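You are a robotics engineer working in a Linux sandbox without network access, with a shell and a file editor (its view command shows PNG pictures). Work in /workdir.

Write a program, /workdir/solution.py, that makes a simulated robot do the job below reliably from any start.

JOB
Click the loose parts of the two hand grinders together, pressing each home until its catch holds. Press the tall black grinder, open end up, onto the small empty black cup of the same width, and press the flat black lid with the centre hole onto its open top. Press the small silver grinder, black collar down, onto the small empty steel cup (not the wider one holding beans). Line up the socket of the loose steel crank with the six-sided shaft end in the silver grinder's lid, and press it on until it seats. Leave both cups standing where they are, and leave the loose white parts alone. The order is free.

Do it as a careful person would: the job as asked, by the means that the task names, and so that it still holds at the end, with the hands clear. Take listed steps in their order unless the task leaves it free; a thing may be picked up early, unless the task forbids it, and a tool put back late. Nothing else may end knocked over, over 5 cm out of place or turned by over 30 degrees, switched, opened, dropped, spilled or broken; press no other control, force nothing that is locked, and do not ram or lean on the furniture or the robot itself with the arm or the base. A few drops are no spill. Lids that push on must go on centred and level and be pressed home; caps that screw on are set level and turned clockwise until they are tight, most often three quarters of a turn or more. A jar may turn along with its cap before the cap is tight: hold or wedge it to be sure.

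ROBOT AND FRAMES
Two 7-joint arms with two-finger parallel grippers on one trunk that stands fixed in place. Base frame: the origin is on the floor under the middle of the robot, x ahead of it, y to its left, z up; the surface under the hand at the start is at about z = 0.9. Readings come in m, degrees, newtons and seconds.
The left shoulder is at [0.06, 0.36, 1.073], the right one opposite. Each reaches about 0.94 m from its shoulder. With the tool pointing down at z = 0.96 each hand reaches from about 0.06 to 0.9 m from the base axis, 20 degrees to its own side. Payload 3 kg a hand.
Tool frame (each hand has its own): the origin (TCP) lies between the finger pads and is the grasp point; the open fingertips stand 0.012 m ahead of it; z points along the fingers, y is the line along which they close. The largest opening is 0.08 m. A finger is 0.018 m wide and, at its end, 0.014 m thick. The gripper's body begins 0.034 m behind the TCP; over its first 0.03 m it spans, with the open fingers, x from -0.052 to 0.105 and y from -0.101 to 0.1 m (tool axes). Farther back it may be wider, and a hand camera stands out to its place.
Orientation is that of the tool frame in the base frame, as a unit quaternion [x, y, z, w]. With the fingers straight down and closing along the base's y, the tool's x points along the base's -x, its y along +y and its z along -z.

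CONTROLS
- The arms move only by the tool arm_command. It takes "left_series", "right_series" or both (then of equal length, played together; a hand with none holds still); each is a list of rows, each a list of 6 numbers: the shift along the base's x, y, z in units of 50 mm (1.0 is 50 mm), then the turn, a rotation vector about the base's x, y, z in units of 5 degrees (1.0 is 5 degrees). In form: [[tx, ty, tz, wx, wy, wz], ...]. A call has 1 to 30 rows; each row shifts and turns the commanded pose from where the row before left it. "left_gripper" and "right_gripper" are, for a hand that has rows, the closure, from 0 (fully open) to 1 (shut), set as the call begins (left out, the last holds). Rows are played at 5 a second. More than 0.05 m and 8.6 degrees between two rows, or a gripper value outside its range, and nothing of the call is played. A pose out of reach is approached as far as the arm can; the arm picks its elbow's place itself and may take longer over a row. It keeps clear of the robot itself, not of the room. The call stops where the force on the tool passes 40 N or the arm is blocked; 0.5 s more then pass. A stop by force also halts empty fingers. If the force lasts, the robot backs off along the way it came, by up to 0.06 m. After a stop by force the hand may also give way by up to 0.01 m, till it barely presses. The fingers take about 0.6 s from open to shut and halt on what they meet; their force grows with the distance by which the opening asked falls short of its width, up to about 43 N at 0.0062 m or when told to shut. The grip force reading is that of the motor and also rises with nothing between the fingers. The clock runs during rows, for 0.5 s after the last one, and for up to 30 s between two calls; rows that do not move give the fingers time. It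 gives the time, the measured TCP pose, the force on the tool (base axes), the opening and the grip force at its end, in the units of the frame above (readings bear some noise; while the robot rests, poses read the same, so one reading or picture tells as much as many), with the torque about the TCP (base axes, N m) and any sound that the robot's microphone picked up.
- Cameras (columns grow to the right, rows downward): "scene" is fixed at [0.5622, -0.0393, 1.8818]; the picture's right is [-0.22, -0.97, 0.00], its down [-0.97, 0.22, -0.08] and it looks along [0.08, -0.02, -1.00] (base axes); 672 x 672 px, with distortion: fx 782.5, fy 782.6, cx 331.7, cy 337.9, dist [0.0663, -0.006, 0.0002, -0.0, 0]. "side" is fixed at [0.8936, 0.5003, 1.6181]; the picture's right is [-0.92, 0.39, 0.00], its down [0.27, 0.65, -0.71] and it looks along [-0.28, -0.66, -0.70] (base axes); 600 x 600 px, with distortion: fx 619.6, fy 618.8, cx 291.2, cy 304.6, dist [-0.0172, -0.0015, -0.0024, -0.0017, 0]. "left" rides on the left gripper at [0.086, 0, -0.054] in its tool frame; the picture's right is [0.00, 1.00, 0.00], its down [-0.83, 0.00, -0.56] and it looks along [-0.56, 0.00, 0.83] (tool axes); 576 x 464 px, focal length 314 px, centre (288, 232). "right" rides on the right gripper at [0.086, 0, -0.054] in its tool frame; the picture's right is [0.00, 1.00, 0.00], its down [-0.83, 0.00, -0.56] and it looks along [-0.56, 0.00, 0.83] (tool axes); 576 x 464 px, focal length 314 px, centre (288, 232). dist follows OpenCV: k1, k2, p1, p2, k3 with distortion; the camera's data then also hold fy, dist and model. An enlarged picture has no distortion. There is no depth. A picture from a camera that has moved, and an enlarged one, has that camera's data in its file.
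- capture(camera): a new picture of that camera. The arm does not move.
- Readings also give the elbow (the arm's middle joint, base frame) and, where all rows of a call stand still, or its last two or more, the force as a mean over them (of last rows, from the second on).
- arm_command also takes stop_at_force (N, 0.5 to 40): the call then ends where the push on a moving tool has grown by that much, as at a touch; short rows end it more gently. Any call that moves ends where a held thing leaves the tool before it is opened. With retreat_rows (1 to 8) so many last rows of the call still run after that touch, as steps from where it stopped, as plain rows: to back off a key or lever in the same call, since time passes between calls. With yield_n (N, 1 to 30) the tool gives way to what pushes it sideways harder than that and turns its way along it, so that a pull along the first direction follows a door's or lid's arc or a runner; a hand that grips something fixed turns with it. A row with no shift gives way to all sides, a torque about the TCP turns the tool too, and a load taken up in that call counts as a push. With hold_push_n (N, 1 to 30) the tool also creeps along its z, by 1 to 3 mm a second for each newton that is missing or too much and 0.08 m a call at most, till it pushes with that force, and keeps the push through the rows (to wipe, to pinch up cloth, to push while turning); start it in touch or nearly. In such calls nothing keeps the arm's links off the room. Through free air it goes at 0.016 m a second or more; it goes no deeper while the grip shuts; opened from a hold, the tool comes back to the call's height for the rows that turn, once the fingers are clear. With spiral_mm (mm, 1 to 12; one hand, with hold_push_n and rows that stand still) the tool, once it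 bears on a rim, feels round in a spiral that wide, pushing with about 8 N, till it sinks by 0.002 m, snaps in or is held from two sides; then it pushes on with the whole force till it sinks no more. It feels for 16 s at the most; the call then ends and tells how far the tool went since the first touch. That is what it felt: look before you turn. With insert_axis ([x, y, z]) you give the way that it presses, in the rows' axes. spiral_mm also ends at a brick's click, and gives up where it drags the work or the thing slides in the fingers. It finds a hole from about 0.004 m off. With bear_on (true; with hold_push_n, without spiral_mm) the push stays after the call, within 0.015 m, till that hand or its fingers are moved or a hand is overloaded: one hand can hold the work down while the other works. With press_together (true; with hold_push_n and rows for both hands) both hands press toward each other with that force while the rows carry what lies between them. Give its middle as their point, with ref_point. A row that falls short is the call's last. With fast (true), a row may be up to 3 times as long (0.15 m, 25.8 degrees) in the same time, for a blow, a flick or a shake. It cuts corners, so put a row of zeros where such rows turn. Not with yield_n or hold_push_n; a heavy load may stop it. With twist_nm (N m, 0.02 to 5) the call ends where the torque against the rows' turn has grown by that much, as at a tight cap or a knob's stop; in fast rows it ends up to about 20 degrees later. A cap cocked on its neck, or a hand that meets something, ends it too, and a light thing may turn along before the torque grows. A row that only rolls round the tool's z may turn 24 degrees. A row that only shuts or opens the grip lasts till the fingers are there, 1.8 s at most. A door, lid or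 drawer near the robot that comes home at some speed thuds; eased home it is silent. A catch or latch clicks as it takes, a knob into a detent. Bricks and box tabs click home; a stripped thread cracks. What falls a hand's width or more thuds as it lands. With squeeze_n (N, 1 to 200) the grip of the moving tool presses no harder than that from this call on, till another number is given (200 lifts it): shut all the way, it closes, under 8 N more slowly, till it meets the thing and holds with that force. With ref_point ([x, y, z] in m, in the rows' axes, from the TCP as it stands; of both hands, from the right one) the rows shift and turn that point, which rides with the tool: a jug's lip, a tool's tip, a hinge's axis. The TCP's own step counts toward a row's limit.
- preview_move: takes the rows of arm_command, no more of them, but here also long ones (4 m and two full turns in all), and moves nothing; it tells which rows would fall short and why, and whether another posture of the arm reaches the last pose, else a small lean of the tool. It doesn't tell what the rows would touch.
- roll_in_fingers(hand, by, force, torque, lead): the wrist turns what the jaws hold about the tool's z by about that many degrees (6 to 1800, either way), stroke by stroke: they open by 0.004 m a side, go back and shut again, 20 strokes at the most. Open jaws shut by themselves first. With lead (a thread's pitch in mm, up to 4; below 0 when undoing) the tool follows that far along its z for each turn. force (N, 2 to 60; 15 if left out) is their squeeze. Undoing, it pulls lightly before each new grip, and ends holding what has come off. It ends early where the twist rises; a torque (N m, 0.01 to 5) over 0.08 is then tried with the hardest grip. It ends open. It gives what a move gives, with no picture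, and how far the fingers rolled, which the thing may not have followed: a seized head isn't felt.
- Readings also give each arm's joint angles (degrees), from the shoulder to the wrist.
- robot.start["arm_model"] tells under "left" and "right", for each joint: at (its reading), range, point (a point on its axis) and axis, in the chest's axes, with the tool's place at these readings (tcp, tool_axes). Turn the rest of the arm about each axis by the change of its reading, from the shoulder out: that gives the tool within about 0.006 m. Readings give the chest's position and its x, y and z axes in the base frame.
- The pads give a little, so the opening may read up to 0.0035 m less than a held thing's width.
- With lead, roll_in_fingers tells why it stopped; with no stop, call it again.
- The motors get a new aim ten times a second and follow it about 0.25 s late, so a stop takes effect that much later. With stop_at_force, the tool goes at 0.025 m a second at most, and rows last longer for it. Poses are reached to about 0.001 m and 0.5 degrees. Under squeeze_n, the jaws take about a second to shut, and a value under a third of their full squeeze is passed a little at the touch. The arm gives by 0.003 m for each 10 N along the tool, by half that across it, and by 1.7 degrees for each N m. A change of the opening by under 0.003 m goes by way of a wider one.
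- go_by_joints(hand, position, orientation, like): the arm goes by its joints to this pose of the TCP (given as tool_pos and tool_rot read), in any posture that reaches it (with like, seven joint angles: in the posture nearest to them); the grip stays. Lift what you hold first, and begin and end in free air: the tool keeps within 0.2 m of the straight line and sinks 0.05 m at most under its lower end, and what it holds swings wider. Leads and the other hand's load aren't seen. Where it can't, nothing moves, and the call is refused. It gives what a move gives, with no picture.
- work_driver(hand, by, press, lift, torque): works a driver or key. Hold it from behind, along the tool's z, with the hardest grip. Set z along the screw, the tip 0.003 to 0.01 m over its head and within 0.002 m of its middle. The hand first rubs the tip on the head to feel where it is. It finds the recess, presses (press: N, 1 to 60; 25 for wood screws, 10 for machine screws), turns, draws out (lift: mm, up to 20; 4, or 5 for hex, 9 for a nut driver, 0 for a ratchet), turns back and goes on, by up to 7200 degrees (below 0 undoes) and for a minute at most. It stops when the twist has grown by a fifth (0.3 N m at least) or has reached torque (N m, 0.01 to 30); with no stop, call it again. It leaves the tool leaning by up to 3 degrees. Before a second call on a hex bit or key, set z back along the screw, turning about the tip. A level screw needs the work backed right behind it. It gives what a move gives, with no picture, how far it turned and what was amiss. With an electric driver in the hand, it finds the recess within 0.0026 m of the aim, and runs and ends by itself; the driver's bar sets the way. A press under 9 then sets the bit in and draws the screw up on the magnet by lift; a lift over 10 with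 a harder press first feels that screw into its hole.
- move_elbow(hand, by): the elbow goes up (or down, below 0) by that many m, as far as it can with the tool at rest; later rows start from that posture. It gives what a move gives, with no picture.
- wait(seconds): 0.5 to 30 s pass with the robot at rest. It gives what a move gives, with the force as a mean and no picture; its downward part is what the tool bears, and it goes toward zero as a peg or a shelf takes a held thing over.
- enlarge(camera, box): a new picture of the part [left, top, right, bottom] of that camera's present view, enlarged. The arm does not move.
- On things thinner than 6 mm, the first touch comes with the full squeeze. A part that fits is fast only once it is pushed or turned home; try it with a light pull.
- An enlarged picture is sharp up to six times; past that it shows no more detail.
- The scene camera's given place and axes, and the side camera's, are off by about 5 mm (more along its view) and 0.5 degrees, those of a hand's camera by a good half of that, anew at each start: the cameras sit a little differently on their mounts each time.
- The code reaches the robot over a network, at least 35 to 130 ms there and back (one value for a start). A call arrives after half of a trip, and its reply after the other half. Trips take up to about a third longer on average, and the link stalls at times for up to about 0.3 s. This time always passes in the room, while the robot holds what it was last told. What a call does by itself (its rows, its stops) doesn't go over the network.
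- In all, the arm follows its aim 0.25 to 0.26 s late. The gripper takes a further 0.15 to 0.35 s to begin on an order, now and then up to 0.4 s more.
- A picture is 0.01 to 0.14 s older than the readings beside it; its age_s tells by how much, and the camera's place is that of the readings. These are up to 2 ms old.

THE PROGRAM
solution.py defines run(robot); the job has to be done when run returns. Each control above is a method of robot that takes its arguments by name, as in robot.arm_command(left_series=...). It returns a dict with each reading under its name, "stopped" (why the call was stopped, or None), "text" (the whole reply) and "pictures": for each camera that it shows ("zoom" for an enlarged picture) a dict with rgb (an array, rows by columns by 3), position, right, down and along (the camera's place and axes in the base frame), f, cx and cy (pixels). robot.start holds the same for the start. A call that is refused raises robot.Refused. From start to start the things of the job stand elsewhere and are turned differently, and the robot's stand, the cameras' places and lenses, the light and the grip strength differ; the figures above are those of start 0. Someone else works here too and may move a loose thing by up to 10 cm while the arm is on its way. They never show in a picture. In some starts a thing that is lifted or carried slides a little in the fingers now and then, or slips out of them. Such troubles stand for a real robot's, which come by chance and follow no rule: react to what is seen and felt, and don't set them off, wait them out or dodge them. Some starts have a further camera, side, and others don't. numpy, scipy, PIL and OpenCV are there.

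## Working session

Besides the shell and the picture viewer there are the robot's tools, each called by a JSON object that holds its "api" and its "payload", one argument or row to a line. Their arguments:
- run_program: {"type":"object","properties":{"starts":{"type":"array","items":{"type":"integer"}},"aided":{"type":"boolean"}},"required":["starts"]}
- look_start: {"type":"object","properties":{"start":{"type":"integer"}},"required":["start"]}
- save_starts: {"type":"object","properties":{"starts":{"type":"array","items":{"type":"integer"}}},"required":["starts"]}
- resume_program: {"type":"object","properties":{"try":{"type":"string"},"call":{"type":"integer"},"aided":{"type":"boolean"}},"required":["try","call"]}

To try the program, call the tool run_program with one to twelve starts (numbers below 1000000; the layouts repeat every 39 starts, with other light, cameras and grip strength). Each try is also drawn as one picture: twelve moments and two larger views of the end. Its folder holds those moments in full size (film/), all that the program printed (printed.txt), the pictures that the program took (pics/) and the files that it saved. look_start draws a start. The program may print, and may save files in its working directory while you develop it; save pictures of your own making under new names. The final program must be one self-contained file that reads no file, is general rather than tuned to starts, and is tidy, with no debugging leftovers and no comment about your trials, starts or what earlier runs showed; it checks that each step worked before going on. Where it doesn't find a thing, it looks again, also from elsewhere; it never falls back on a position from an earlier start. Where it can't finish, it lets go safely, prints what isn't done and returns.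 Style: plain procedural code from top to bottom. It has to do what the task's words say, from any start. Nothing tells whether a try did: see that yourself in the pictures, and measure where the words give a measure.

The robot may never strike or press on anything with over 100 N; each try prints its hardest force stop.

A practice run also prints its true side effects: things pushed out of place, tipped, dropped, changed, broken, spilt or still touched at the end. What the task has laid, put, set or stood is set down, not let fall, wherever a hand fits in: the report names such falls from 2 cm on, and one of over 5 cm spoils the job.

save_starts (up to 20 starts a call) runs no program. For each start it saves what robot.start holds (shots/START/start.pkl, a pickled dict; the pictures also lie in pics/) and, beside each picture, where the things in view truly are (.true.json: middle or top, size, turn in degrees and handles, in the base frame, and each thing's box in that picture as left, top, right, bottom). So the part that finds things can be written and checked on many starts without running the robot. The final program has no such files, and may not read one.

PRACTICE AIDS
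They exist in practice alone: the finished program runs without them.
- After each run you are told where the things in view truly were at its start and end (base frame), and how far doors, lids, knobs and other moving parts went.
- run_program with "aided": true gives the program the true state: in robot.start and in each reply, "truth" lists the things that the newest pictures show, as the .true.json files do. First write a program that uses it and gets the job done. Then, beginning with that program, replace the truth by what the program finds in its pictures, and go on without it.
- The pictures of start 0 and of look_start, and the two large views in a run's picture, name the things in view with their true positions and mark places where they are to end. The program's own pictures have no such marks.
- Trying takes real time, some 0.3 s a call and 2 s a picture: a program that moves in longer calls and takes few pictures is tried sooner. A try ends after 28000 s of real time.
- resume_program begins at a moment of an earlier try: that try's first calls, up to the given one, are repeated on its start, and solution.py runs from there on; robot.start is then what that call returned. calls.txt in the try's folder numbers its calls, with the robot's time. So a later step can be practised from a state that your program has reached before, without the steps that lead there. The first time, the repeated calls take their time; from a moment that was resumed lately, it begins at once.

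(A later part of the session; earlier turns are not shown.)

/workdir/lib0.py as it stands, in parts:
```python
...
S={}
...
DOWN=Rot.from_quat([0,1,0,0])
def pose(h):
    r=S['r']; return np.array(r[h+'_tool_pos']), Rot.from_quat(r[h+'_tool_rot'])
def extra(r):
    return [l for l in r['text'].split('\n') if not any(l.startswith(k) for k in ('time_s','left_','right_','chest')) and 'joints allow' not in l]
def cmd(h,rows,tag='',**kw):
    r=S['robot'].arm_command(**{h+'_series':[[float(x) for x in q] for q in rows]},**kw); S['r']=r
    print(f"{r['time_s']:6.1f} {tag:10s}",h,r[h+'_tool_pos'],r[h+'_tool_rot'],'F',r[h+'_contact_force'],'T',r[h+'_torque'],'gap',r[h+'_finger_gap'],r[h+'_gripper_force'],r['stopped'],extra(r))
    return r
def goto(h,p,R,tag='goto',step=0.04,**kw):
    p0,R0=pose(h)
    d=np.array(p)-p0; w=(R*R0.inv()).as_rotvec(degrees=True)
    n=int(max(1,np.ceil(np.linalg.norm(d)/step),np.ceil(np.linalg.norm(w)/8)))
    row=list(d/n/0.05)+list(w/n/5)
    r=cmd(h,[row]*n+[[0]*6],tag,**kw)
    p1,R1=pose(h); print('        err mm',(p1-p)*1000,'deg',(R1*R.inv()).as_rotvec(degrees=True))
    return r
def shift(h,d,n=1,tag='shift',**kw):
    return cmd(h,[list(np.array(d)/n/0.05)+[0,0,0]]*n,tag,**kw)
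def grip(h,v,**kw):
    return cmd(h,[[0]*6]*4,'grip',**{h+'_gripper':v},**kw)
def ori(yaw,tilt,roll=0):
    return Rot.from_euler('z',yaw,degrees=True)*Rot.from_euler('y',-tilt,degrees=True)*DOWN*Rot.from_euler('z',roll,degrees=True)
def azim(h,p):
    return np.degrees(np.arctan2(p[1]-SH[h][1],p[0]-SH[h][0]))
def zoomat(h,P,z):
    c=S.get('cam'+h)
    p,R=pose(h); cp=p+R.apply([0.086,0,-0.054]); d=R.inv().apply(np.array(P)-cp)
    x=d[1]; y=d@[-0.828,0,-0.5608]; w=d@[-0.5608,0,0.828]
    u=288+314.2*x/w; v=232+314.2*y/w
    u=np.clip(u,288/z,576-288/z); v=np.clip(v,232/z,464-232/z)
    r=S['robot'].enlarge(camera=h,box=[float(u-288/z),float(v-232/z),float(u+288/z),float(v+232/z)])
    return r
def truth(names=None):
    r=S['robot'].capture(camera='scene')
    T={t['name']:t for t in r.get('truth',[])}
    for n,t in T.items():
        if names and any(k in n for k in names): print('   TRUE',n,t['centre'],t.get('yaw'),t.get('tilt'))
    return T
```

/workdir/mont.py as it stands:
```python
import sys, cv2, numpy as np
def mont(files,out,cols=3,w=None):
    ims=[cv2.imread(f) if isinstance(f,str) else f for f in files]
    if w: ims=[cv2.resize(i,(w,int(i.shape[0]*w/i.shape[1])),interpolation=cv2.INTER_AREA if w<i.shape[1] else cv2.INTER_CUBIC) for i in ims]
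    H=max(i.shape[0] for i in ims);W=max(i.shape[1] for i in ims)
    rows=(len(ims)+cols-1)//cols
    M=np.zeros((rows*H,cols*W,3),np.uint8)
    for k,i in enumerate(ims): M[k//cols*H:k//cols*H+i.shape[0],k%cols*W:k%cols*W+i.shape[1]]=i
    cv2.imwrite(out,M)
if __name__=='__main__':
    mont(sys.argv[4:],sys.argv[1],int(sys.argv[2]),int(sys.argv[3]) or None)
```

```bash
cd /workdir; grep -v TRUE runs/003_start0/printed.txt | sed 's/None \[\]//; s/ \[-\?0\.[0-9]*, 0\.9[0-9]*, -\?0\.[0-9]*, -\?0\.[0-9]*\]//; s/  */ /g' | cut -c1-190 | head -100; python3 mont.py v/m1.png 4 480 $(ls runs/003_start0/pics/*.png | grep -v '000_\|scene')
```

```text
 2.6 goto left [0.7902, -0.0403, 1.0745] F [0.7, -1.1, 0.2] T [0.0, 0.0, -0.01] gap 0.0802 0.0 
 err mm [ 0.2 -0.3 0.5] deg [ 0.1844 -0.0383 0.0772]
 3.7 goto left [0.8096, -0.0399, 1.0434] F [0.0, 0.5, 0.8] T [-0.01, 0.02, 0.03] gap 0.0802 0.0 
 err mm [-0.4 0.1 -0.6] deg [-0.406 -0.1188 -0.0523]
 4.7 goto left [0.8104, -0.0407, 1.003] F [0.2, -0.4, -0.9] T [-0.01, -0.02, -0.02] gap 0.0802 0.0 
 err mm [ 0.4 -0.7 -1. ] deg [0.1379 0.232 0.0609]
 5.6 goto left [0.8102, -0.0396, 1.0045] F [0.2, 0.1, 0.5] T [0.0, 0.01, 0.01] gap 0.0802 0.1 
 err mm [0.2 0.4 0.5] deg [ 0.1576 -0.1457 0.0844]
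 7.6 grip left [0.8102, -0.0396, 1.0049] F [-0.6, 0.2, -1.2] T [0.01, 0.02, 0.02] gap 0.0467 42.8 
 8.8 goto left [0.8091, -0.0402, 1.0744] F [0.4, 0.3, -1.5] T [-0.01, 0.03, 0.01] gap 0.0467 42.6 
 err mm [-0.9 -0.2 0.4] deg [ 0.0253 0.1156 -0.0949]
 10.8 goto left [0.6841, 0.137, 1.0748] F [-0.5, -0.1, -1.4] T [-0.02, -0.02, -0.01] gap 0.0467 43.0 
 err mm [0.1 1. 0.8] deg [-0.0361 0.1285 -0.0563]
 11.7 goto left [0.6842, 0.1356, 1.0615] F [-0.2, 0.0, -1.6] T [0.01, 0.0, 0.0] gap 0.0467 43.3 
 err mm [ 0.2 -0.4 -0.5] deg [-0.1274 -0.2228 0.049 ]
 12.7 goto left [0.6842, 0.1356, 1.0616] F [0.8, 0.0, -2.0] T [0.02, 0.0, 0.01] gap 0.0467 42.8 
 err mm [ 0.2 -0.4 -0.4] deg [-0.1084 -0.1138 0.0439]
 13.6 down left [0.6845, 0.1355, 1.0601] F [-0.2, -0.7, -1.9] T [0.02, -0.06, 0.02] gap 0.0467 42.7 
 14.3 down left [0.6845, 0.1354, 1.0582] F [0.1, 0.0, -1.2] T [0.0, 0.02, 0.01] gap 0.0467 43.0 
 15.1 down left [0.6847, 0.1356, 1.0561] F [0.0, 1.2, -1.7] T [-0.02, 0.01, -0.02] gap 0.0467 42.6 
 15.8 down left [0.6848, 0.1354, 1.0536] F [0.6, 0.3, -1.5] T [0.01, 0.0, -0.05] gap 0.0467 43.0 
 16.7 down left [0.6841, 0.1353, 1.0521] F [1.3, 0.6, -1.2] T [0.03, 0.01, 0.01] gap 0.0467 43.2 
 17.4 down left [0.6849, 0.1356, 1.0506] F [-0.4, 0.8, 1.1] T [0.02, -0.03, 0.01] gap 0.0467 42.9 
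 18.2 down left [0.6849, 0.1355, 1.0504] F [-0.3, -0.1, 2.7] T [-0.05, -0.03, 0.03] gap 0.0467 43.0 
 18.9 down left [0.6847, 0.1356, 1.0504] F [-0.8, -0.8, 7.0] T [-0.19, 0.17, -0.03] gap 0.0467 42.5 
 19.7 down left [0.6846, 0.1357, 1.0503] F [-1.4, -0.3, 9.5] T [-0.19, 0.15, 0.01] gap 0.0467 42.5 
 20.4 down left [0.6846, 0.1354, 1.0503] F [-0.5, 1.3, 12.4] T [-0.1, 0.25, -0.01] gap 0.0467 43.0 
 21.2 down left [0.6847, 0.1356, 1.0502] F [-1.4, 0.1, 14.4] T [-0.16, 0.27, -0.03] gap 0.0467 43.0 
 21.9 down left [0.6847, 0.1352, 1.0502] F [-1.2, 0.7, 15.9] T [-0.21, 0.24, -0.01] gap 0.0467 43.2 
 22.7 down left [0.6849, 0.1355, 1.0501] F [-1.1, 0.3, 16.6] T [-0.26, 0.22, -0.04] gap 0.0467 42.6 
 23.4 down left [0.685, 0.1354, 1.0501] F [-2.1, 1.6, 19.1] T [-0.25, 0.3, -0.03] gap 0.0467 42.5 
 24.2 down left [0.6851, 0.1354, 1.0501] F [-2.4, 1.1, 20.4] T [-0.32, 0.24, -0.01] gap 0.0467 42.9 
 24.9 down left [0.6848, 0.1353, 1.0499] F [-1.4, 2.1, 21.7] T [-0.34, 0.33, -0.04] gap 0.0467 43.4 
 25.7 down left [0.6849, 0.1351, 1.0499] F [-2.0, 1.0, 24.1] T [-0.34, 0.38, -0.03] gap 0.0467 43.0 
 26.4 down left [0.6844, 0.1351, 1.0499] F [-1.0, 1.0, 25.1] T [-0.38, 0.25, -0.03] gap 0.0467 43.7 
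 27.2 down left [0.6847, 0.1349, 1.0498] F [-1.4, 1.0, 27.8] T [-0.37, 0.29, -0.02] gap 0.0467 42.6 
 27.9 down left [0.6844, 0.135, 1.0498] F [-0.7, 0.7, 28.6] T [-0.38, 0.27, -0.03] gap 0.0467 42.6 
 28.7 down left [0.6851, 0.1344, 1.0497] F [-1.3, 2.3, 30.1] T [-0.43, 0.35, -0.01] gap 0.0467 43.2 
 29.4 down left [0.6849, 0.1344, 1.0497] F [-1.3, 2.1, 32.0] T [-0.43, 0.27, -0.04] gap 0.0467 42.9 
 30.2 down left [0.685, 0.1344, 1.0497] F [-0.3, 2.1, 31.3] T [-0.46, 0.25, -0.03] gap 0.0467 42.5 
 30.9 down left [0.685, 0.1343, 1.0497] F [-0.9, 1.7, 31.9] T [-0.44, 0.29, -0.03] gap 0.0467 43.1 
 31.7 down left [0.6851, 0.1342, 1.0496] F [-0.9, 1.4, 33.4] T [-0.46, 0.26, -0.03] gap 0.0467 43.4 
 34.8 grip left [0.6856, 0.1338, 1.0502] F [0.2, 0.2, -0.2] T [0.01, 0.03, 0.03] gap 0.0797 0.1 
 35.7 shift left [0.6851, 0.1358, 1.0852] F [0.9, 0.5, -1.3] T [0.04, -0.02, -0.02] gap 0.0797 0.1 
 37.9 goto left [0.499, 0.2999, 1.2014] [-0.001, 1.0, -0.003, 0.003] F [0.3, 0.4, 0.1] T [-0.01, -0.03, -0.02] gap 0.0797 0.0 
 err mm [-1. -0.1 1.4] deg [-0.3438 -0.3438 0.1146]
 40.3 goto right [0.7694, -0.2995, 1.0586] F [1.1, -0.8, -0.8] T [0.01, 0.02, -0.01] gap 0.0802 0.1 
 err mm [-0.6 0.5 -0.4] deg [-0.0572 0.0035 -0.0994]
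 41.5 goto right [0.7898, -0.2997, 1.0299] F [-0.1, -0.1, 0.5] T [-0.02, 0.02, -0.01] gap 0.0802 0.0 
 err mm [-0.2 0.3 0.9] deg [-0.1667 -0.1153 -0.1098]
 42.6 goto right [0.7902, -0.3002, 0.9882] F [0.1, -0.3, 0.0] T [-0.02, 0.03, 0.03] gap 0.0802 0.1 
 err mm [ 0.2 -0.2 -0.8] deg [0.2551 0.0163 0.2728]
 43.5 goto right [0.7902, -0.301, 0.9893] F [-0.3, -0.3, 0.5] T [0.03, 0.02, 0.01] gap 0.0802 0.1 
 err mm [ 0.2 -1. 0.3] deg [-0.0523 0.1279 -0.2176]
 45.5 grip right [0.7902, -0.3006, 0.9896] F [0.3, -0.6, 0.3] T [-0.01, 0.0, 0.0] gap 0.0467 43.0 
 46.8 goto right [0.7901, -0.2994, 1.0581] F [-0.9, -0.3, -1.2] T [0.01, -0.02, -0.04] gap 0.0467 42.9 
 err mm [ 0.1 0.6 -0.9] deg [-0.0619 0.1176 -0.099 ]
 48.9 goto right [0.724, -0.0324, 1.059] F [0.2, 0.7, -1.5] T [0.0, 0.03, -0.01] gap 0.0467 43.4 
 err mm [1. 0.6 0. ] deg [ 0.045 -0.1226 0.0884]
 49.9 goto right [0.7224, -0.0333, 1.0479] F [0.2, -0.2, -1.9] T [-0.02, -0.01, 0.0] gap 0.0467 43.1 
 err mm [-0.6 -0.3 0.9] deg [ 0.045 -0.1226 0.0884]
 50.8 goto right [0.7237, -0.0334, 1.0469] F [0.2, 0.5, -0.8] T [-0.01, 0.0, 0.03] gap 0.0467 42.7 
 err mm [ 0.7 -0.4 -0.1] deg [0.1637 0.3739 0.117 ]
 51.7 down right [0.7233, -0.0336, 1.0437] F [0.0, 0.1, -1.6] T [0.03, -0.03, 0.03] gap 0.0467 42.7 
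 52.5 down right [0.7226, -0.0334, 1.0423] F [-0.3, -0.2, -1.3] T [0.01, -0.01, 0.05] gap 0.0467 43.1 
 53.2 down right [0.7225, -0.034, 1.0404] F [0.6, 0.0, -1.1] T [0.0, 0.0, -0.03] gap 0.0467 43.1 
 54.0 down right [0.7225, -0.0338, 1.0377] F [-0.4, 0.0, -1.2] T [0.02, 0.02, -0.03] gap 0.0467 42.7 
 54.7 down right [0.7229, -0.0338, 1.0368] F [-0.7, -0.1, -1.5] T [0.02, 0.03, 0.0] gap 0.0467 43.4 
 55.5 down right [0.723, -0.0339, 1.0349] F [0.6, -0.3, 1.3] T [-0.02, 0.02, 0.02] gap 0.0467 42.7 
 56.2 down right [0.7229, -0.0339, 1.0348] F [-0.4, 0.4, 3.7] T [-0.03, 0.09, 0.05] gap 0.0467 43.5 
 57.0 down right [0.7229, -0.0339, 1.0347] F [-1.0, -0.3, 5.8] T [-0.14, 0.16, -0.02] gap 0.0467 43.2 
 57.7 down right [0.723, -0.0338, 1.0346] F [-0.9, -0.7, 8.7] T [-0.13, 0.23, -0.05] gap 0.0467 42.7 
 58.5 down right [0.7231, -0.0336, 1.0345] F [-0.8, -1.2, 13.2] T [-0.15, 0.27, 0.04] gap 0.0467 43.5 
 59.2 down right [0.7233, -0.0333, 1.0343] F [-0.1, -0.7, 12.0] T [-0.05, 0.32, 0.02] gap 0.0467 43.4 
 60.0 down right [0.7234, -0.0335, 1.0342] F [-0.1, -1.0, 13.9] T [0.03, 0.35, 0.02] gap 0.0467 43.4 
 60.7 down right [0.7234, -0.0335, 1.0342] F [-0.3, 0.8, 14.8] T [0.08, 0.29, 0.01] gap 0.0467 43.0 
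 62.2 down right [0.7231, -0.0336, 1.0241] F [0.2, 0.0, -1.1] T [0.03, 0.0, -0.01] gap 0.0465 43.1 
 63.7 down right [0.7232, -0.0335, 1.0209] F [-0.4, 0.9, -1.5] T [-0.02, -0.04, 0.01] gap 0.0465 42.6 
 64.5 down right [0.7233, -0.0335, 1.0206] F [-0.1, 0.2, -1.6] T [0.0, -0.03, 0.0] gap 0.0465 43.4 
 65.2 down right [0.7233, -0.034, 1.02] F [-0.1, -1.0, -1.3] T [0.01, 0.02, -0.01] gap 0.0465 42.6 
 66.0 down right [0.7233, -0.034, 1.0199] F [-0.4, -0.4, 1.0] T [0.0, -0.03, -0.01] gap 0.0465 43.5 
 66.7 down right [0.7234, -0.0339, 1.0198] F [0.0, 0.1, 3.3] T [0.03, -0.08, 0.0] gap 0.0465 42.8 
 67.5 down right [0.7238, -0.0338, 1.0198] F [1.1, 0.7, 4.8] T [0.04, -0.13, 0.04] gap 0.0465 43.1 None ['heard: snap']
 68.2 down right [0.7237, -0.0339, 1.0196] F [1.9, -0.3, 3.0] T [0.13, -0.24, 0.02] gap 0.0465 42.8 
 69.0 down right [0.7235, -0.0335, 1.0196] F [0.4, 0.3, 7.0] T [0.08, -0.21, -0.01] gap 0.0465 42.5 
 69.7 down right [0.7234, -0.0336, 1.0196] F [0.2, 0.4, 6.7] T [0.08, -0.2, 0.03] gap 0.0465 42.7 
 70.5 down right [0.7233, -0.033, 1.0196] F [-0.1, -0.5, 10.8] T [-0.02, -0.15, 0.03] gap 0.0465 42.9 
 71.2 down right [0.7231, -0.0333, 1.0196] F [-0.1, 0.8, 10.6] T [0.02, -0.16, -0.03] gap 0.0465 42.3 
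 72.0 down right [0.7234, -0.0334, 1.0196] F [-1.5, -1.1, 13.1] T [0.07, -0.12, -0.01] gap 0.0465 43.2 
 72.7 down right [0.7232, -0.0333, 1.0195] F [-0.3, -0.2, 13.5] T [0.03, -0.12, 0.01] gap 0.0465 42.6 
 73.5 down right [0.7232, -0.0333, 1.0195] F [0.0, -0.4, 13.1] T [0.06, -0.15, -0.02] gap 0.0465 43.1 
 74.2 down right [0.7231, -0.0334, 1.0194] F [-1.3, -0.6, 16.0] T [0.05, -0.08, 0.02] gap 0.0465 42.6 
 75.0 down right [0.7232, -0.0333, 1.0194] F [-2.3, -0.1, 17.0] T [0.05, -0.14, -0.01] gap 0.0465 42.5 
 75.7 down right [0.7237, -0.0333, 1.0194] F [-2.2, -0.4, 18.6] T [0.03, -0.02, -0.02] gap 0.0465 42.1 
 76.5 down right [0.7234, -0.0332, 1.0194] F [-1.7, -1.1, 20.0] T [0.04, -0.08, -0.01] gap 0.0465 43.3 
 77.2 down right [0.7234, -0.0332, 1.0193] F [-2.1, -1.3, 20.7] T [0.06, -0.09, 0.02] gap 0.0465 43.4 
 78.0 down right [0.7234, -0.0331, 1.0193] F [-2.7, -2.1, 22.6] T [0.05, -0.11, -0.01] gap 0.0465 42.7 
 80.6 grip right [0.7243, -0.0335, 1.0199] F [0.1, 1.1, -0.3] T [0.02, -0.02, 0.02] gap 0.0795 0.0 
 81.5 shift right [0.7226, -0.0336, 1.063] F [1.0, 0.4, -0.3] T [-0.01, 0.02, 0.01] gap 0.0795 0.1 
 84.5 goto right [0.4994, -0.2993, 1.1995] [-0.002, 1.0, 0.0, 0.0] F [-0.4, 0.1, -0.5] T [-0.02, 0.0, -0.03] gap 0.0795 0.1 
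```

View /workdir/v/m1.png

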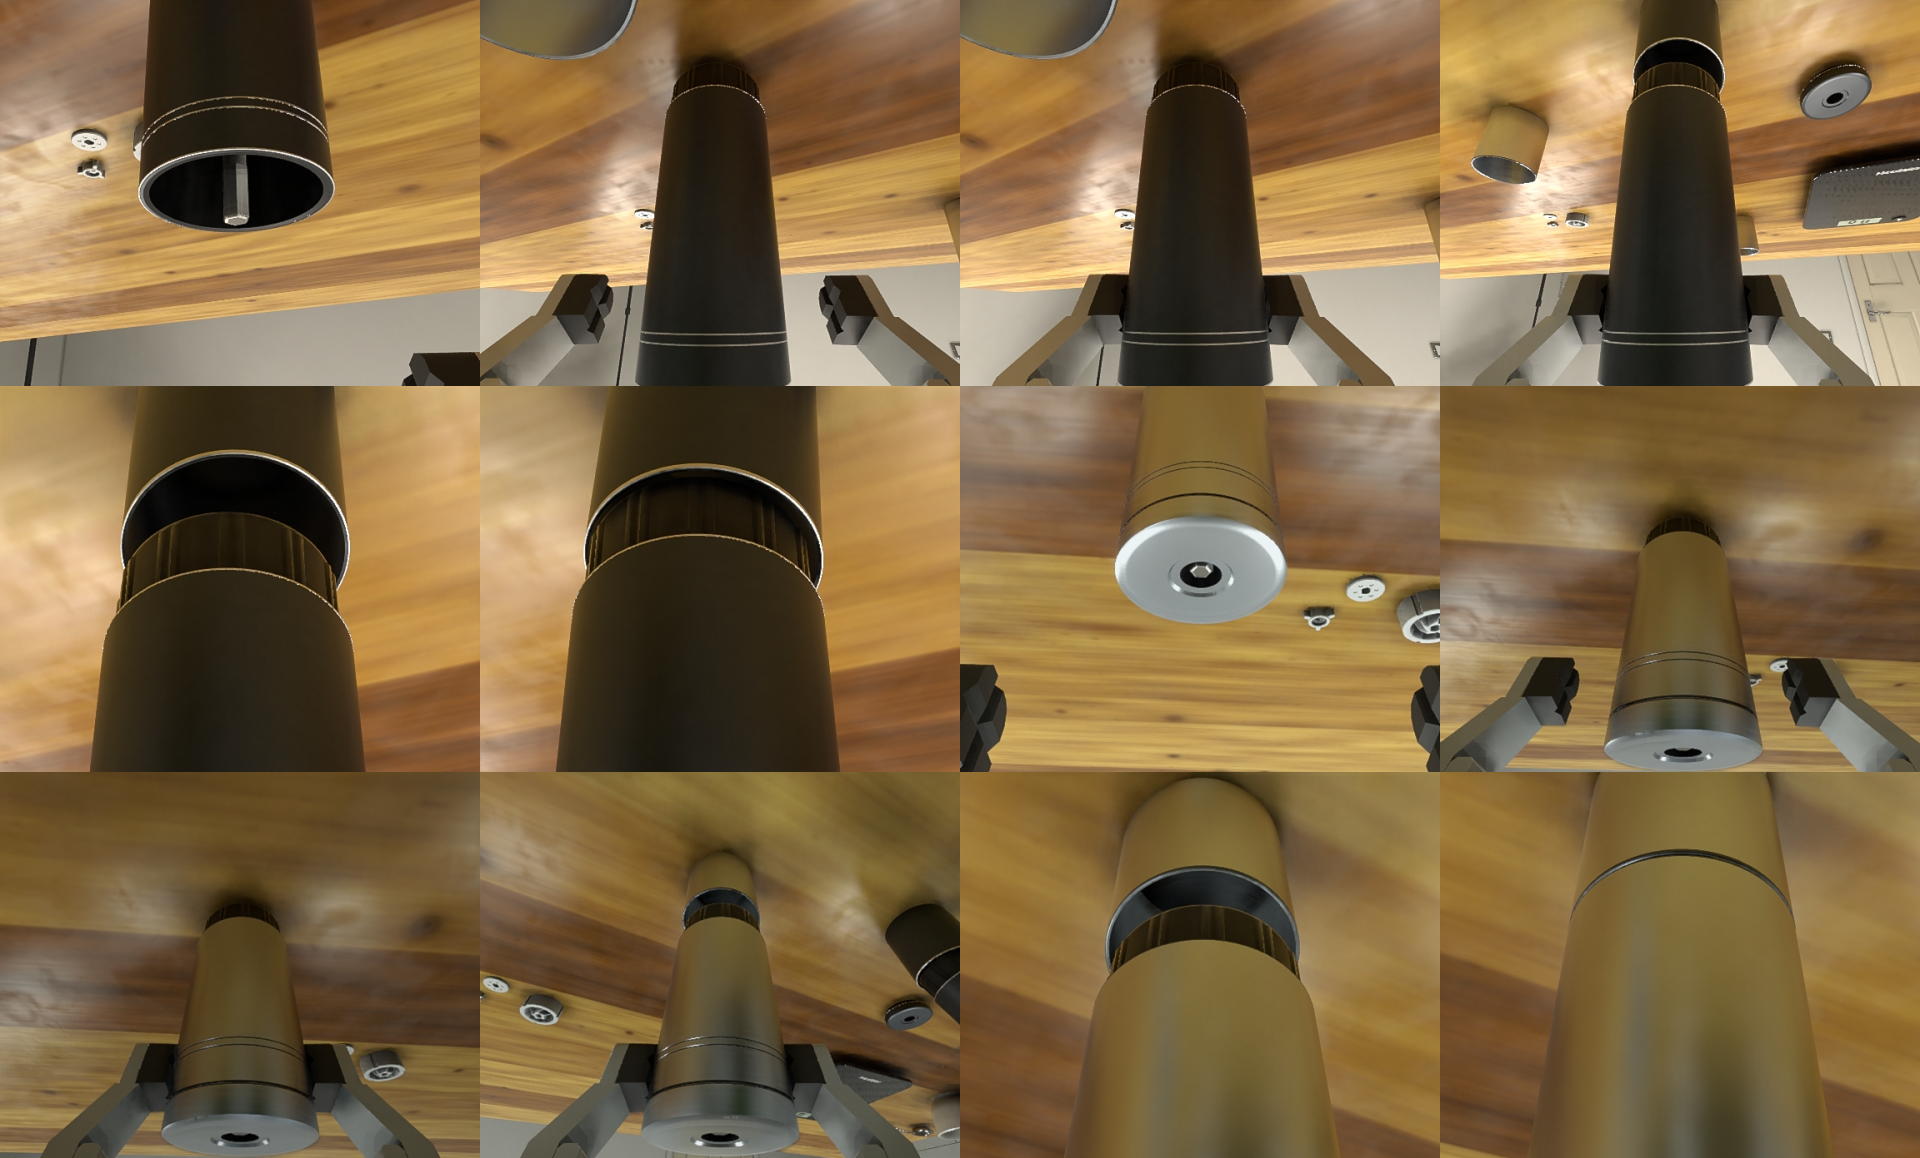

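```bash
cd /workdir; python3 - <<'E'
s=open('lib0.py').read()
s=s.replace('''print(f"{r['time_s']:6.1f} {tag:10s}",h,r[h+'_tool_pos'],r[h+'_tool_rot'],'F',r[h+'_contact_force'],'T',r[h+'_torque'],'gap',r[h+'_finger_gap'],r[h+'_gripper_force'],r['stopped'],extra(r))''',
'''print(f"{r['time_s']:.1f} {tag}",h[0],*r[h+'_tool_pos'],'F',*r[h+'_contact_force'],'T',*r[h+'_torque'],'g',r[h+'_finger_gap'],r['stopped'] or '',extra(r) or '')''')
s=s.replace("    p1,R1=pose(h); print('        err mm',(p1-p)*1000,'deg',(R1*R.inv()).as_rotvec(degrees=True))\n","")
open('lib0.py','w').write(s)
E
cat lib0.py > solution.py; cat >> solution.py <<'E'
def run(robot):
    S['robot']=robot; S['r']=robot.start
    T={t['name']:t for t in robot.start['truth']}
    h='left'
    g=np.array(T['tall coffee grinder']['centre']); c=np.array(T['tall grinder catch cup']['centre']); l=np.array(T['tall grinder lid']['centre'])
    # repeatability test
    R=ori(azim(h,g),30); zg=1.022-0.018
    goto(h,[g[0]-0.02,g[1],zg+0.07],R)
    for k in range(3):
        r=robot.wait(seconds=0.5); S['r']=r; print('wait',r['left_tool_pos'],r['left_tool_rot'],r['left_contact_force'],r['left_torque'],r['left_joint angles'])
    for k in range(3):
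        r=shift(h,[0,0,0],1); print(r['left_tool_rot'],r['left_joint angles'])
    for k in range(6):
        r=shift(h,[0,0.0003,0],1); print(r['left_tool_rot'],r['left_joint angles'])
    goto(h,[g[0],g[1],zg+0.04],R)
    goto(h,[g[0],g[1],zg],R)
    grip(h,1)
    goto(h,[g[0],g[1],zg+0.07],R)
    R=ori(azim(h,c),30)
    goto(h,[c[0],c[1],zg+0.07],R)
    goto(h,[c[0]+0.001,c[1]-0.0015,zg+0.05],R)
    cmd(h,[[0]*6]*5,'spiral',hold_push_n=15,spiral_mm=4,insert_axis=[0,0,-1])
    zoomat(h,[c[0],c[1],0.955],2.5)
    grip(h,0)
    shift(h,[0,0,0.06],2)
    T=truth(['tall'])
    c=np.array(T['tall grinder catch cup']['centre'])
    R=ori(azim(h,l),10)
    goto(h,[l[0],l[1],1.1],R)
    goto(h,[l[0],l[1],0.93],R)
    goto(h,[l[0],l[1],0.9155],R)
    grip(h,1)
    robot.capture(camera=h)
    goto(h,[l[0],l[1],1.09],R)
    R=ori(azim(h,c),10)
    goto(h,[c[0],c[1],1.09],R)
    goto(h,[c[0],c[1],1.072],R)
    robot.capture(camera=h)
    for k in range(16):
        r=shift(h,[0,0,-0.001],1,'down')
        if r['stopped'] or r[h+'_contact_force'][2]>15:break
    robot.capture(camera=h)
    grip(h,0)
    shift(h,[0,0,0.06],2)
    T=truth(['tall'])
    goto(h,[0.5,0.3,1.2],DOWN)
    h='right'
    R=ori(90,0)
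    goto(h,[0.66,-0.2266,1.05],R)
    goto(h,[0.66,-0.2266,0.96],R)
    robot.capture(camera=h)
    zoomat(h,[0.66,-0.2266,0.92],4)
    grip(h,0.5)
    goto(h,[0.66,-0.2266,0.92],R)
    grip(h,1)
    robot.capture(camera=h)
    zoomat(h,[0.66,-0.2266,0.92],4)
    goto(h,[0.66,-0.2266,1.1],R)
    # show the underside to the left camera
    R=Rot.from_euler('x',90,degrees=True)*R
    goto(h,[0.55,-0.1,1.15],R)
    h='left'
    goto(h,[0.55,0.15,1.2],ori(-90,56))
    goto(h,[0.55,-0.01,1.21],ori(-90,56))
    robot.capture(camera=h)
    zoomat(h,[0.55,-0.085,1.15],6)
    zoomat('right',pose('right')[0],4)
E
```

```text
(no output)
```

{"api": "run_program", "payload": {
  "starts": [0],
  "aided": true
}}

```text
start 0: the program ran to its end; ended at 78 s after 70 calls; force stops 0; side effects: grinder crank tipped; grinder crank is still touched; picture: runs/004_start0/film.png
truly, at the start (base frame, m): tall grinder catch cup middle [0.684, 0.136, 0.926], turned -163.0 degrees; tall coffee grinder middle [0.81, -0.04, 0.973], turned 90.0 degrees; small grinder catch cup middle [0.723, -0.033, 0.926], turned 100.0 degrees; small grinder hex drive middle [0.79, -0.3, 0.998], turned 90.0 degrees; plunger middle [0.699, 0.405, 1.023], turned 110.0 degrees; coffee press middle [0.69, 0.43, 0.986], turned 110.0 degrees; tall grinder lid middle [0.77, 0.23, 0.906], turned 90.0 degrees; small grinder lid middle [0.79, -0.3, 1.0], turned 90.0 degrees; small grinder crank handle middle [0.66, -0.181, 0.902], turned 90.0 degrees; small grinder crank knob middle [0.66, -0.13, 0.923], turned to -0.0 degrees (shut 0.0, open 360.0); small coffee grinder middle [0.79, -0.3, 0.961], turned 90.0 degrees; tall grinder shaft middle [0.81, -0.04, 0.957], turned to -0.0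 degrees (shut 0.0, open 360.0); tall grinder ring burr middle [0.81, -0.04, 0.918], turned 90.0 degrees; kitchen scale middle [0.99, 0.31, 0.909], turned 90.0 degrees
truly, at the end (base frame, m): tall grinder catch cup middle [0.688, 0.138, 0.926], turned -164.0 degrees; tall coffee grinder middle [0.688, 0.138, 1.002], turned 98.0 degrees; small grinder catch cup middle [0.723, -0.033, 0.926], turned 100.0 degrees; small grinder hex drive middle [0.79, -0.3, 0.998], turned 90.0 degrees; small grinder crank handle middle [0.552, -0.083, 1.194], turned 85.0 degrees; small grinder crank knob middle [0.551, -0.103, 1.246], turned to -0.3 degrees (shut 0.0, open 360.0); tall grinder lid middle [0.687, 0.138, 1.055], turned 80.0 degrees; tall grinder shaft middle [0.688, 0.138, 0.987], turned to 0.0 degrees (shut 0.0, open 360.0); small grinder lid middle [0.79, -0.3, 1.0], turned 90.0 degrees; small coffee grinder middle [0.79, -0.3, 0.961], turned 90.0 degrees
truly, parts that move: small grinder crank knob turns from 0 (shut) to 360 (open) degrees: -0 at the start, -0.3 to -0 on the way, -0.3 at the end; tall grinder shaft turns from 0 (shut) to 360 (open) degrees: -0 at the start, -0 to -0 on the way, 0 at the end; kitchen scale tare button slides from 0 (shut) to 2 (open) mm: -0 at the start, -0 to -0 on the way, -0 at the end
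377 1.0902 F 0.6 0.5 0.3 T 0.01 -0.01 -0.01 g 0.0455  
40.2 goto l 0.6879 0.1382 1.0714 F -1.3 0.0 -0.5 T 0.02 0.04 0.02 g 0.0455  
41.0 down l 0.6879 0.1382 1.0707 F -0.2 0.1 0.1 T 0.0 -0.02 0.0 g 0.0455  
41.8 down l 0.6872 0.1384 1.0694 F 0.1 0.7 -0.4 T 0.0 -0.01 -0.01 g 0.0455  
42.5 down l 0.6872 0.1382 1.0688 F 0.0 0.2 0.6 T 0.03 0.0 0.03 g 0.0455  
43.3 down l 0.6874 0.1382 1.0676 F -0.2 0.5 0.0 T 0.0 -0.02 0.02 g 0.0455  
44.0 down l 0.6874 0.1383 1.0674 F -0.3 0.1 1.7 T 0.06 0.04 0.01 g 0.0455  
44.8 down l 0.6873 0.1383 1.0673 F 0.4 0.5 2.9 T 0.08 0.07 0.0 g 0.0455  
45.5 down l 0.6873 0.1383 1.0673 F -0.4 -0.3 4.4 T 0.05 0.06 0.02 g 0.0455  
46.3 down l 0.6873 0.1383 1.0673 F -0.1 1.2 5.2 T 0.08 0.05 -0.04 g 0.0455  
47.0 down l 0.6874 0.1384 1.0671 F 0.5 0.3 6.9 T 0.11 0.07 0.03 g 0.0455  
47.8 down l 0.6874 0.1384 1.0653 F -0.2 0.1 5.8 T -0.04 0.02 -0.01 g 0.0455  
48.5 down l 0.6875 0.1387 1.0653 F -0.2 0.0 7.0 T -0.07 0.06 0.03 g 0.0455  
49.3 down l 0.6876 0.1382 1.0652 F -1.1 0.4 8.3 T -0.04 0.05 0.02 g 0.0455  
50.0 down l 0.687 0.1383 1.0651 F 0.9 0.1 11.1 T -0.04 0.03 -0.02 g 0.0455  
50.8 down l 0.6874 0.1385 1.0651 F -0.1 -1.1 12.2 T -0.05 0.11 -0.01 g 0.0455  
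51.5 down l 0.6872 0.1384 1.065 F -0.1 -0.4 13.5 T -0.11 0.06 0.0 g 0.0455  
52.3 down l 0.6875 0.1381 1.065 F 0.9 0.4 15.2 T -0.1 0.08 0.0 g 0.0455  
55.1 grip l 0.6874 0.1383 1.0656 F -0.1 0.2 -0.3 T 0.01 0.02 -0.01 g 0.0798  
56.1 shift l 0.6877 0.1394 1.1153 F 0.1 -0.4 -1.2 T -0.02 0.02 0.01 g 0.0798  
   TRUE tall grinder catch cup [0.688, 0.138, 0.926] -164.0 0
   TRUE tall coffee grinder [0.688, 0.138, 1.002] 98.0 0
   TRUE tall grinder lid [0.687, 0.138, 1.055] 80.0 0
   TRUE tall grinder shaft [0.688, 0.138, 0.987] None None
58.3 goto l 0.5002 0.3003 1.2009 F 0.4 0.5 -0.2 T 0.0 0.03 -0.02 g 0.0798  
61.4 goto r 0.66 -0.2261 1.0498 F -0.5 -0.2 -0.1 T -0.01 0.0 0.01 g 0.0802  
62.8 goto r 0.6615 -0.2286 0.9613 F -0.1 0.8 0.7 T 0.02 0.0 0.0 g 0.0802  
64.6 grip r 0.6615 -0.2286 0.9613 F -0.3 0.1 0.3 T -0.02 0.0 0.01 g 0.0401  
65.8 goto r 0.6588 -0.226 0.9196 F 0.8 0.1 0.6 T 0.0 0.0 0.01 g 0.0401  
67.5 grip r 0.6587 -0.2259 0.9197 F 0.0 0.1 0.5 T 0.03 -0.01 0.01 g 0.0129  
69.4 goto r 0.6595 -0.2262 1.0999 F 0.0 0.6 -0.7 T -0.02 0.0 -0.01 g 0.0129  
72.5 goto r 0.5513 -0.1002 1.1497 F -0.7 1.3 0.1 T 0.01 0.03 0.03 g 0.0129  
75.9 goto l 0.5491 0.148 1.2006 F -0.5 0.5 0.5 T 0.01 0.0 -0.04 g 0.0798  
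77.6 goto l 0.549 -0.0104 1.21 F 0.5 0.9 0.3 T 0.02 0.02 0.02 g 0.0798
```

```bash
cd /workdir; head -52 runs/004_start0/printed.txt | cut -c1-330; python3 mont.py v/m1.png 4 0 $(ls runs/004_start0/pics/*.png | grep -v '000_\|scene')
```

```text
2.6 goto l 0.7904 -0.04 1.0741 F 0.7 -1.0 0.2 T 0.0 0.0 -0.01 g 0.0802  
wait [0.7903, -0.0399, 1.0742] [0.233, 0.937, -0.065, 0.251] [0.1, -0.6, 0.7] [0.01, 0.01, -0.01] [21.1, 39.9, 10.9, 70.8, -10.3, 40.1, 5.9]
wait [0.7903, -0.0399, 1.0741] [0.233, 0.937, -0.065, 0.251] [-0.3, 0.0, -0.3] [0.01, -0.01, 0.0] [21.1, 39.9, 10.9, 70.8, -10.3, 40.1, 5.9]
wait [0.7903, -0.0399, 1.0742] [0.233, 0.937, -0.065, 0.251] [0.9, -0.4, -0.6] [-0.04, 0.04, 0.0] [21.1, 39.9, 10.9, 70.8, -10.3, 40.1, 5.9]
6.5 shift l 0.7903 -0.0399 1.0742 F 0.2 0.4 -0.1 T 0.0 0.0 0.01 g 0.0802  
[0.233, 0.937, -0.065, 0.251] [21.1, 39.9, 10.9, 70.8, -10.3, 40.1, 5.9]
7.2 shift l 0.7903 -0.0399 1.0742 F -1.2 -0.3 -0.3 T 0.02 -0.01 -0.01 g 0.0802  
[0.233, 0.937, -0.065, 0.251] [21.1, 39.9, 10.9, 70.8, -10.3, 40.1, 5.9]
8.0 shift l 0.7903 -0.0399 1.0742 F 0.5 0.7 -0.1 T 0.01 0.01 -0.01 g 0.0802  
[0.233, 0.937, -0.065, 0.251] [21.1, 39.9, 10.9, 70.8, -10.3, 40.1, 5.9]
8.7 shift l 0.7903 -0.0399 1.0742 F -0.8 0.0 0.5 T 0.02 0.02 -0.02 g 0.0802  
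[0.233, 0.937, -0.065, 0.251] [21.1, 39.9, 10.9, 70.8, -10.3, 40.1, 5.9]
9.6 shift l 0.7907 -0.0388 1.074 F -0.4 0.2 -0.8 T -0.01 -0.01 0.02 g 0.0802  
[0.233, 0.937, -0.065, 0.251] [21.0, 39.8, 10.9, 70.9, -10.2, 40.0, 5.8]
10.4 shift l 0.7907 -0.0389 1.0742 F 0.3 0.0 0.0 T 0.02 0.01 -0.01 g 0.0802  
[0.233, 0.937, -0.065, 0.251] [21.0, 39.8, 10.9, 70.9, -10.2, 40.0, 5.8]
11.1 shift l 0.7906 -0.0389 1.0742 F 0.8 0.0 -0.2 T 0.02 0.0 0.01 g 0.0802  
[0.233, 0.937, -0.065, 0.251] [21.0, 39.8, 10.9, 70.9, -10.2, 40.0, 5.8]
11.9 shift l 0.7907 -0.0389 1.0741 F -0.4 0.2 1.1 T 0.0 -0.01 -0.01 g 0.0802  
[0.233, 0.937, -0.065, 0.251] [21.0, 39.8, 10.9, 70.9, -10.2, 40.0, 5.8]
12.6 shift l 0.7907 -0.0389 1.0742 F 0.4 -0.5 0.7 T 0.02 0.0 0.0 g 0.0802  
[0.233, 0.937, -0.065, 0.251] [21.0, 39.8, 10.9, 70.9, -10.2, 40.0, 5.8]
13.7 goto l 0.8091 -0.0393 1.0443 F 0.1 -0.1 -0.2 T 0.01 0.0 -0.02 g 0.0802  
14.8 goto l 0.8102 -0.0403 1.0034 F 0.4 -0.1 0.4 T -0.01 0.01 0.01 g 0.0802  
16.8 grip l 0.8101 -0.0404 1.0034 F -1.3 0.1 -0.3 T 0.03 0.02 -0.03 g 0.0466  
18.1 goto l 0.8105 -0.0402 1.0737 F -0.5 0.0 -2.1 T 0.0 -0.02 0.06 g 0.0466  
20.1 goto l 0.683 0.1355 1.0752 F -0.1 0.1 -1.8 T -0.02 -0.01 0.0 g 0.0466  
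21.0 goto l 0.685 0.1357 1.0534 F 0.1 0.5 -2.0 T 0.0 -0.02 -0.04 g 0.0466  
26.9 spiral l 0.6877 0.1379 1.0331 F -0.6 0.6 0.1 T -0.05 0.0 0.04 g 0.0466 stopped in row 5 (left hand): it sank and bears again, or is held from two sides; the commanded pose is now the measured one ['the left tool went since the first touch: [0.0021, 0.002, -0.0157]', 'heard: snap', 'stopped in row 5 (left hand): it sank and 
28.7 grip l 0.6877 0.1379 1.033 F 0.9 0.1 0.6 T -0.01 -0.01 -0.06 g 0.0798  
29.6 shift l 0.6876 0.1373 1.0919 F -0.6 -0.3 -0.6 T 0.03 -0.02 -0.01 g 0.0798  
   TRUE tall grinder catch cup [0.687, 0.138, 0.926] -164.0 0
   TRUE tall coffee grinder [0.687, 0.138, 1.002] 98.0 0
   TRUE tall grinder shaft [0.687, 0.138, 0.987] None None
   TRUE tall grinder lid [0.77, 0.23, 0.906] 90.0 0
31.2 goto l 0.77 0.2313 1.099 F -0.4 -0.7 -0.3 T -0.03 -0.02 0.0 g 0.0798  
33.0 goto l 0.7701 0.2297 0.9318 F -0.2 -0.4 -0.1 T -0.01 0.02 0.04 g 0.0798  
33.9 goto l 0.7702 0.2299 0.9157 F -0.1 0.1 -0.3 T 0.0 -0.01 0.02 g 0.0798  
35.9 grip l 0.7702 0.2301 0.9155 F -0.8 -0.6 0.3 T -0.01 0.0 0.0 g 0.0455  
37.7 goto l 0.7704 0.2287 1.0899 F 0.4 0.2 0.4 T -0.03 0.01 0.01 g 0.0455  
39.2 goto l 0.6867 0.1377 1.0902 F 0.6 0.5 0.3 T 0.01 -0.01 -0.01 g 0.0455  
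40.2 goto l 0.6879 0.1382 1.0714 F -1.3 0.0 -0.5 T 0.02 0.04 0.02 g 0.0455  
41.0 down l 0.6879 0.1382 1.0707 F -0.2 0.1 0.1 T 0.0 -0.02 0.0 g 0.0455  
41.8 down l 0.6872 0.1384 1.0694 F 0.1 0.7 -0.4 T 0.0 -0.01 -0.01 g 0.0455  
42.5 down l 0.6872 0.1382 1.0688 F 0.0 0.2 0.6 T 0.03 0.0 0.03 g 0.0455  
43.3 down l 0.6874 0.1382 1.0676 F -0.2 0.5 0.0 T 0.0 -0.02 0.02 g 0.0455  
44.0 down l 0.6874 0.1383 1.0674 F -0.3 0.1 1.7 T 0.06 0.04 0.01 g 0.0455  
44.8 down l 0.6873 0.1383 1.0673 F 0.4 0.5 2.9 T 0.08 0.07 0.0 g 0.0455  
45.5 down l 0.6873 0.1383 1.0673 F -0.4 -0.3 4.4 T 0.05 0.06 0.02 g 0.0455  
46.3 down l 0.6873 0.1383 1.0673 F -0.1 1.2 5.2 T 0.08 0.05 -0.04 g 0.0455  
47.0 down l 0.6874 0.1384 1.0671 F 0.5 0.3 6.9 T 0.11 0.07 0.03 g 0.0455  
47.8 down l 0.6874 0.1384 1.0653 F -0.2 0.1 5.8 T -0.04 0.02 -0.01 g 0.0455  
```

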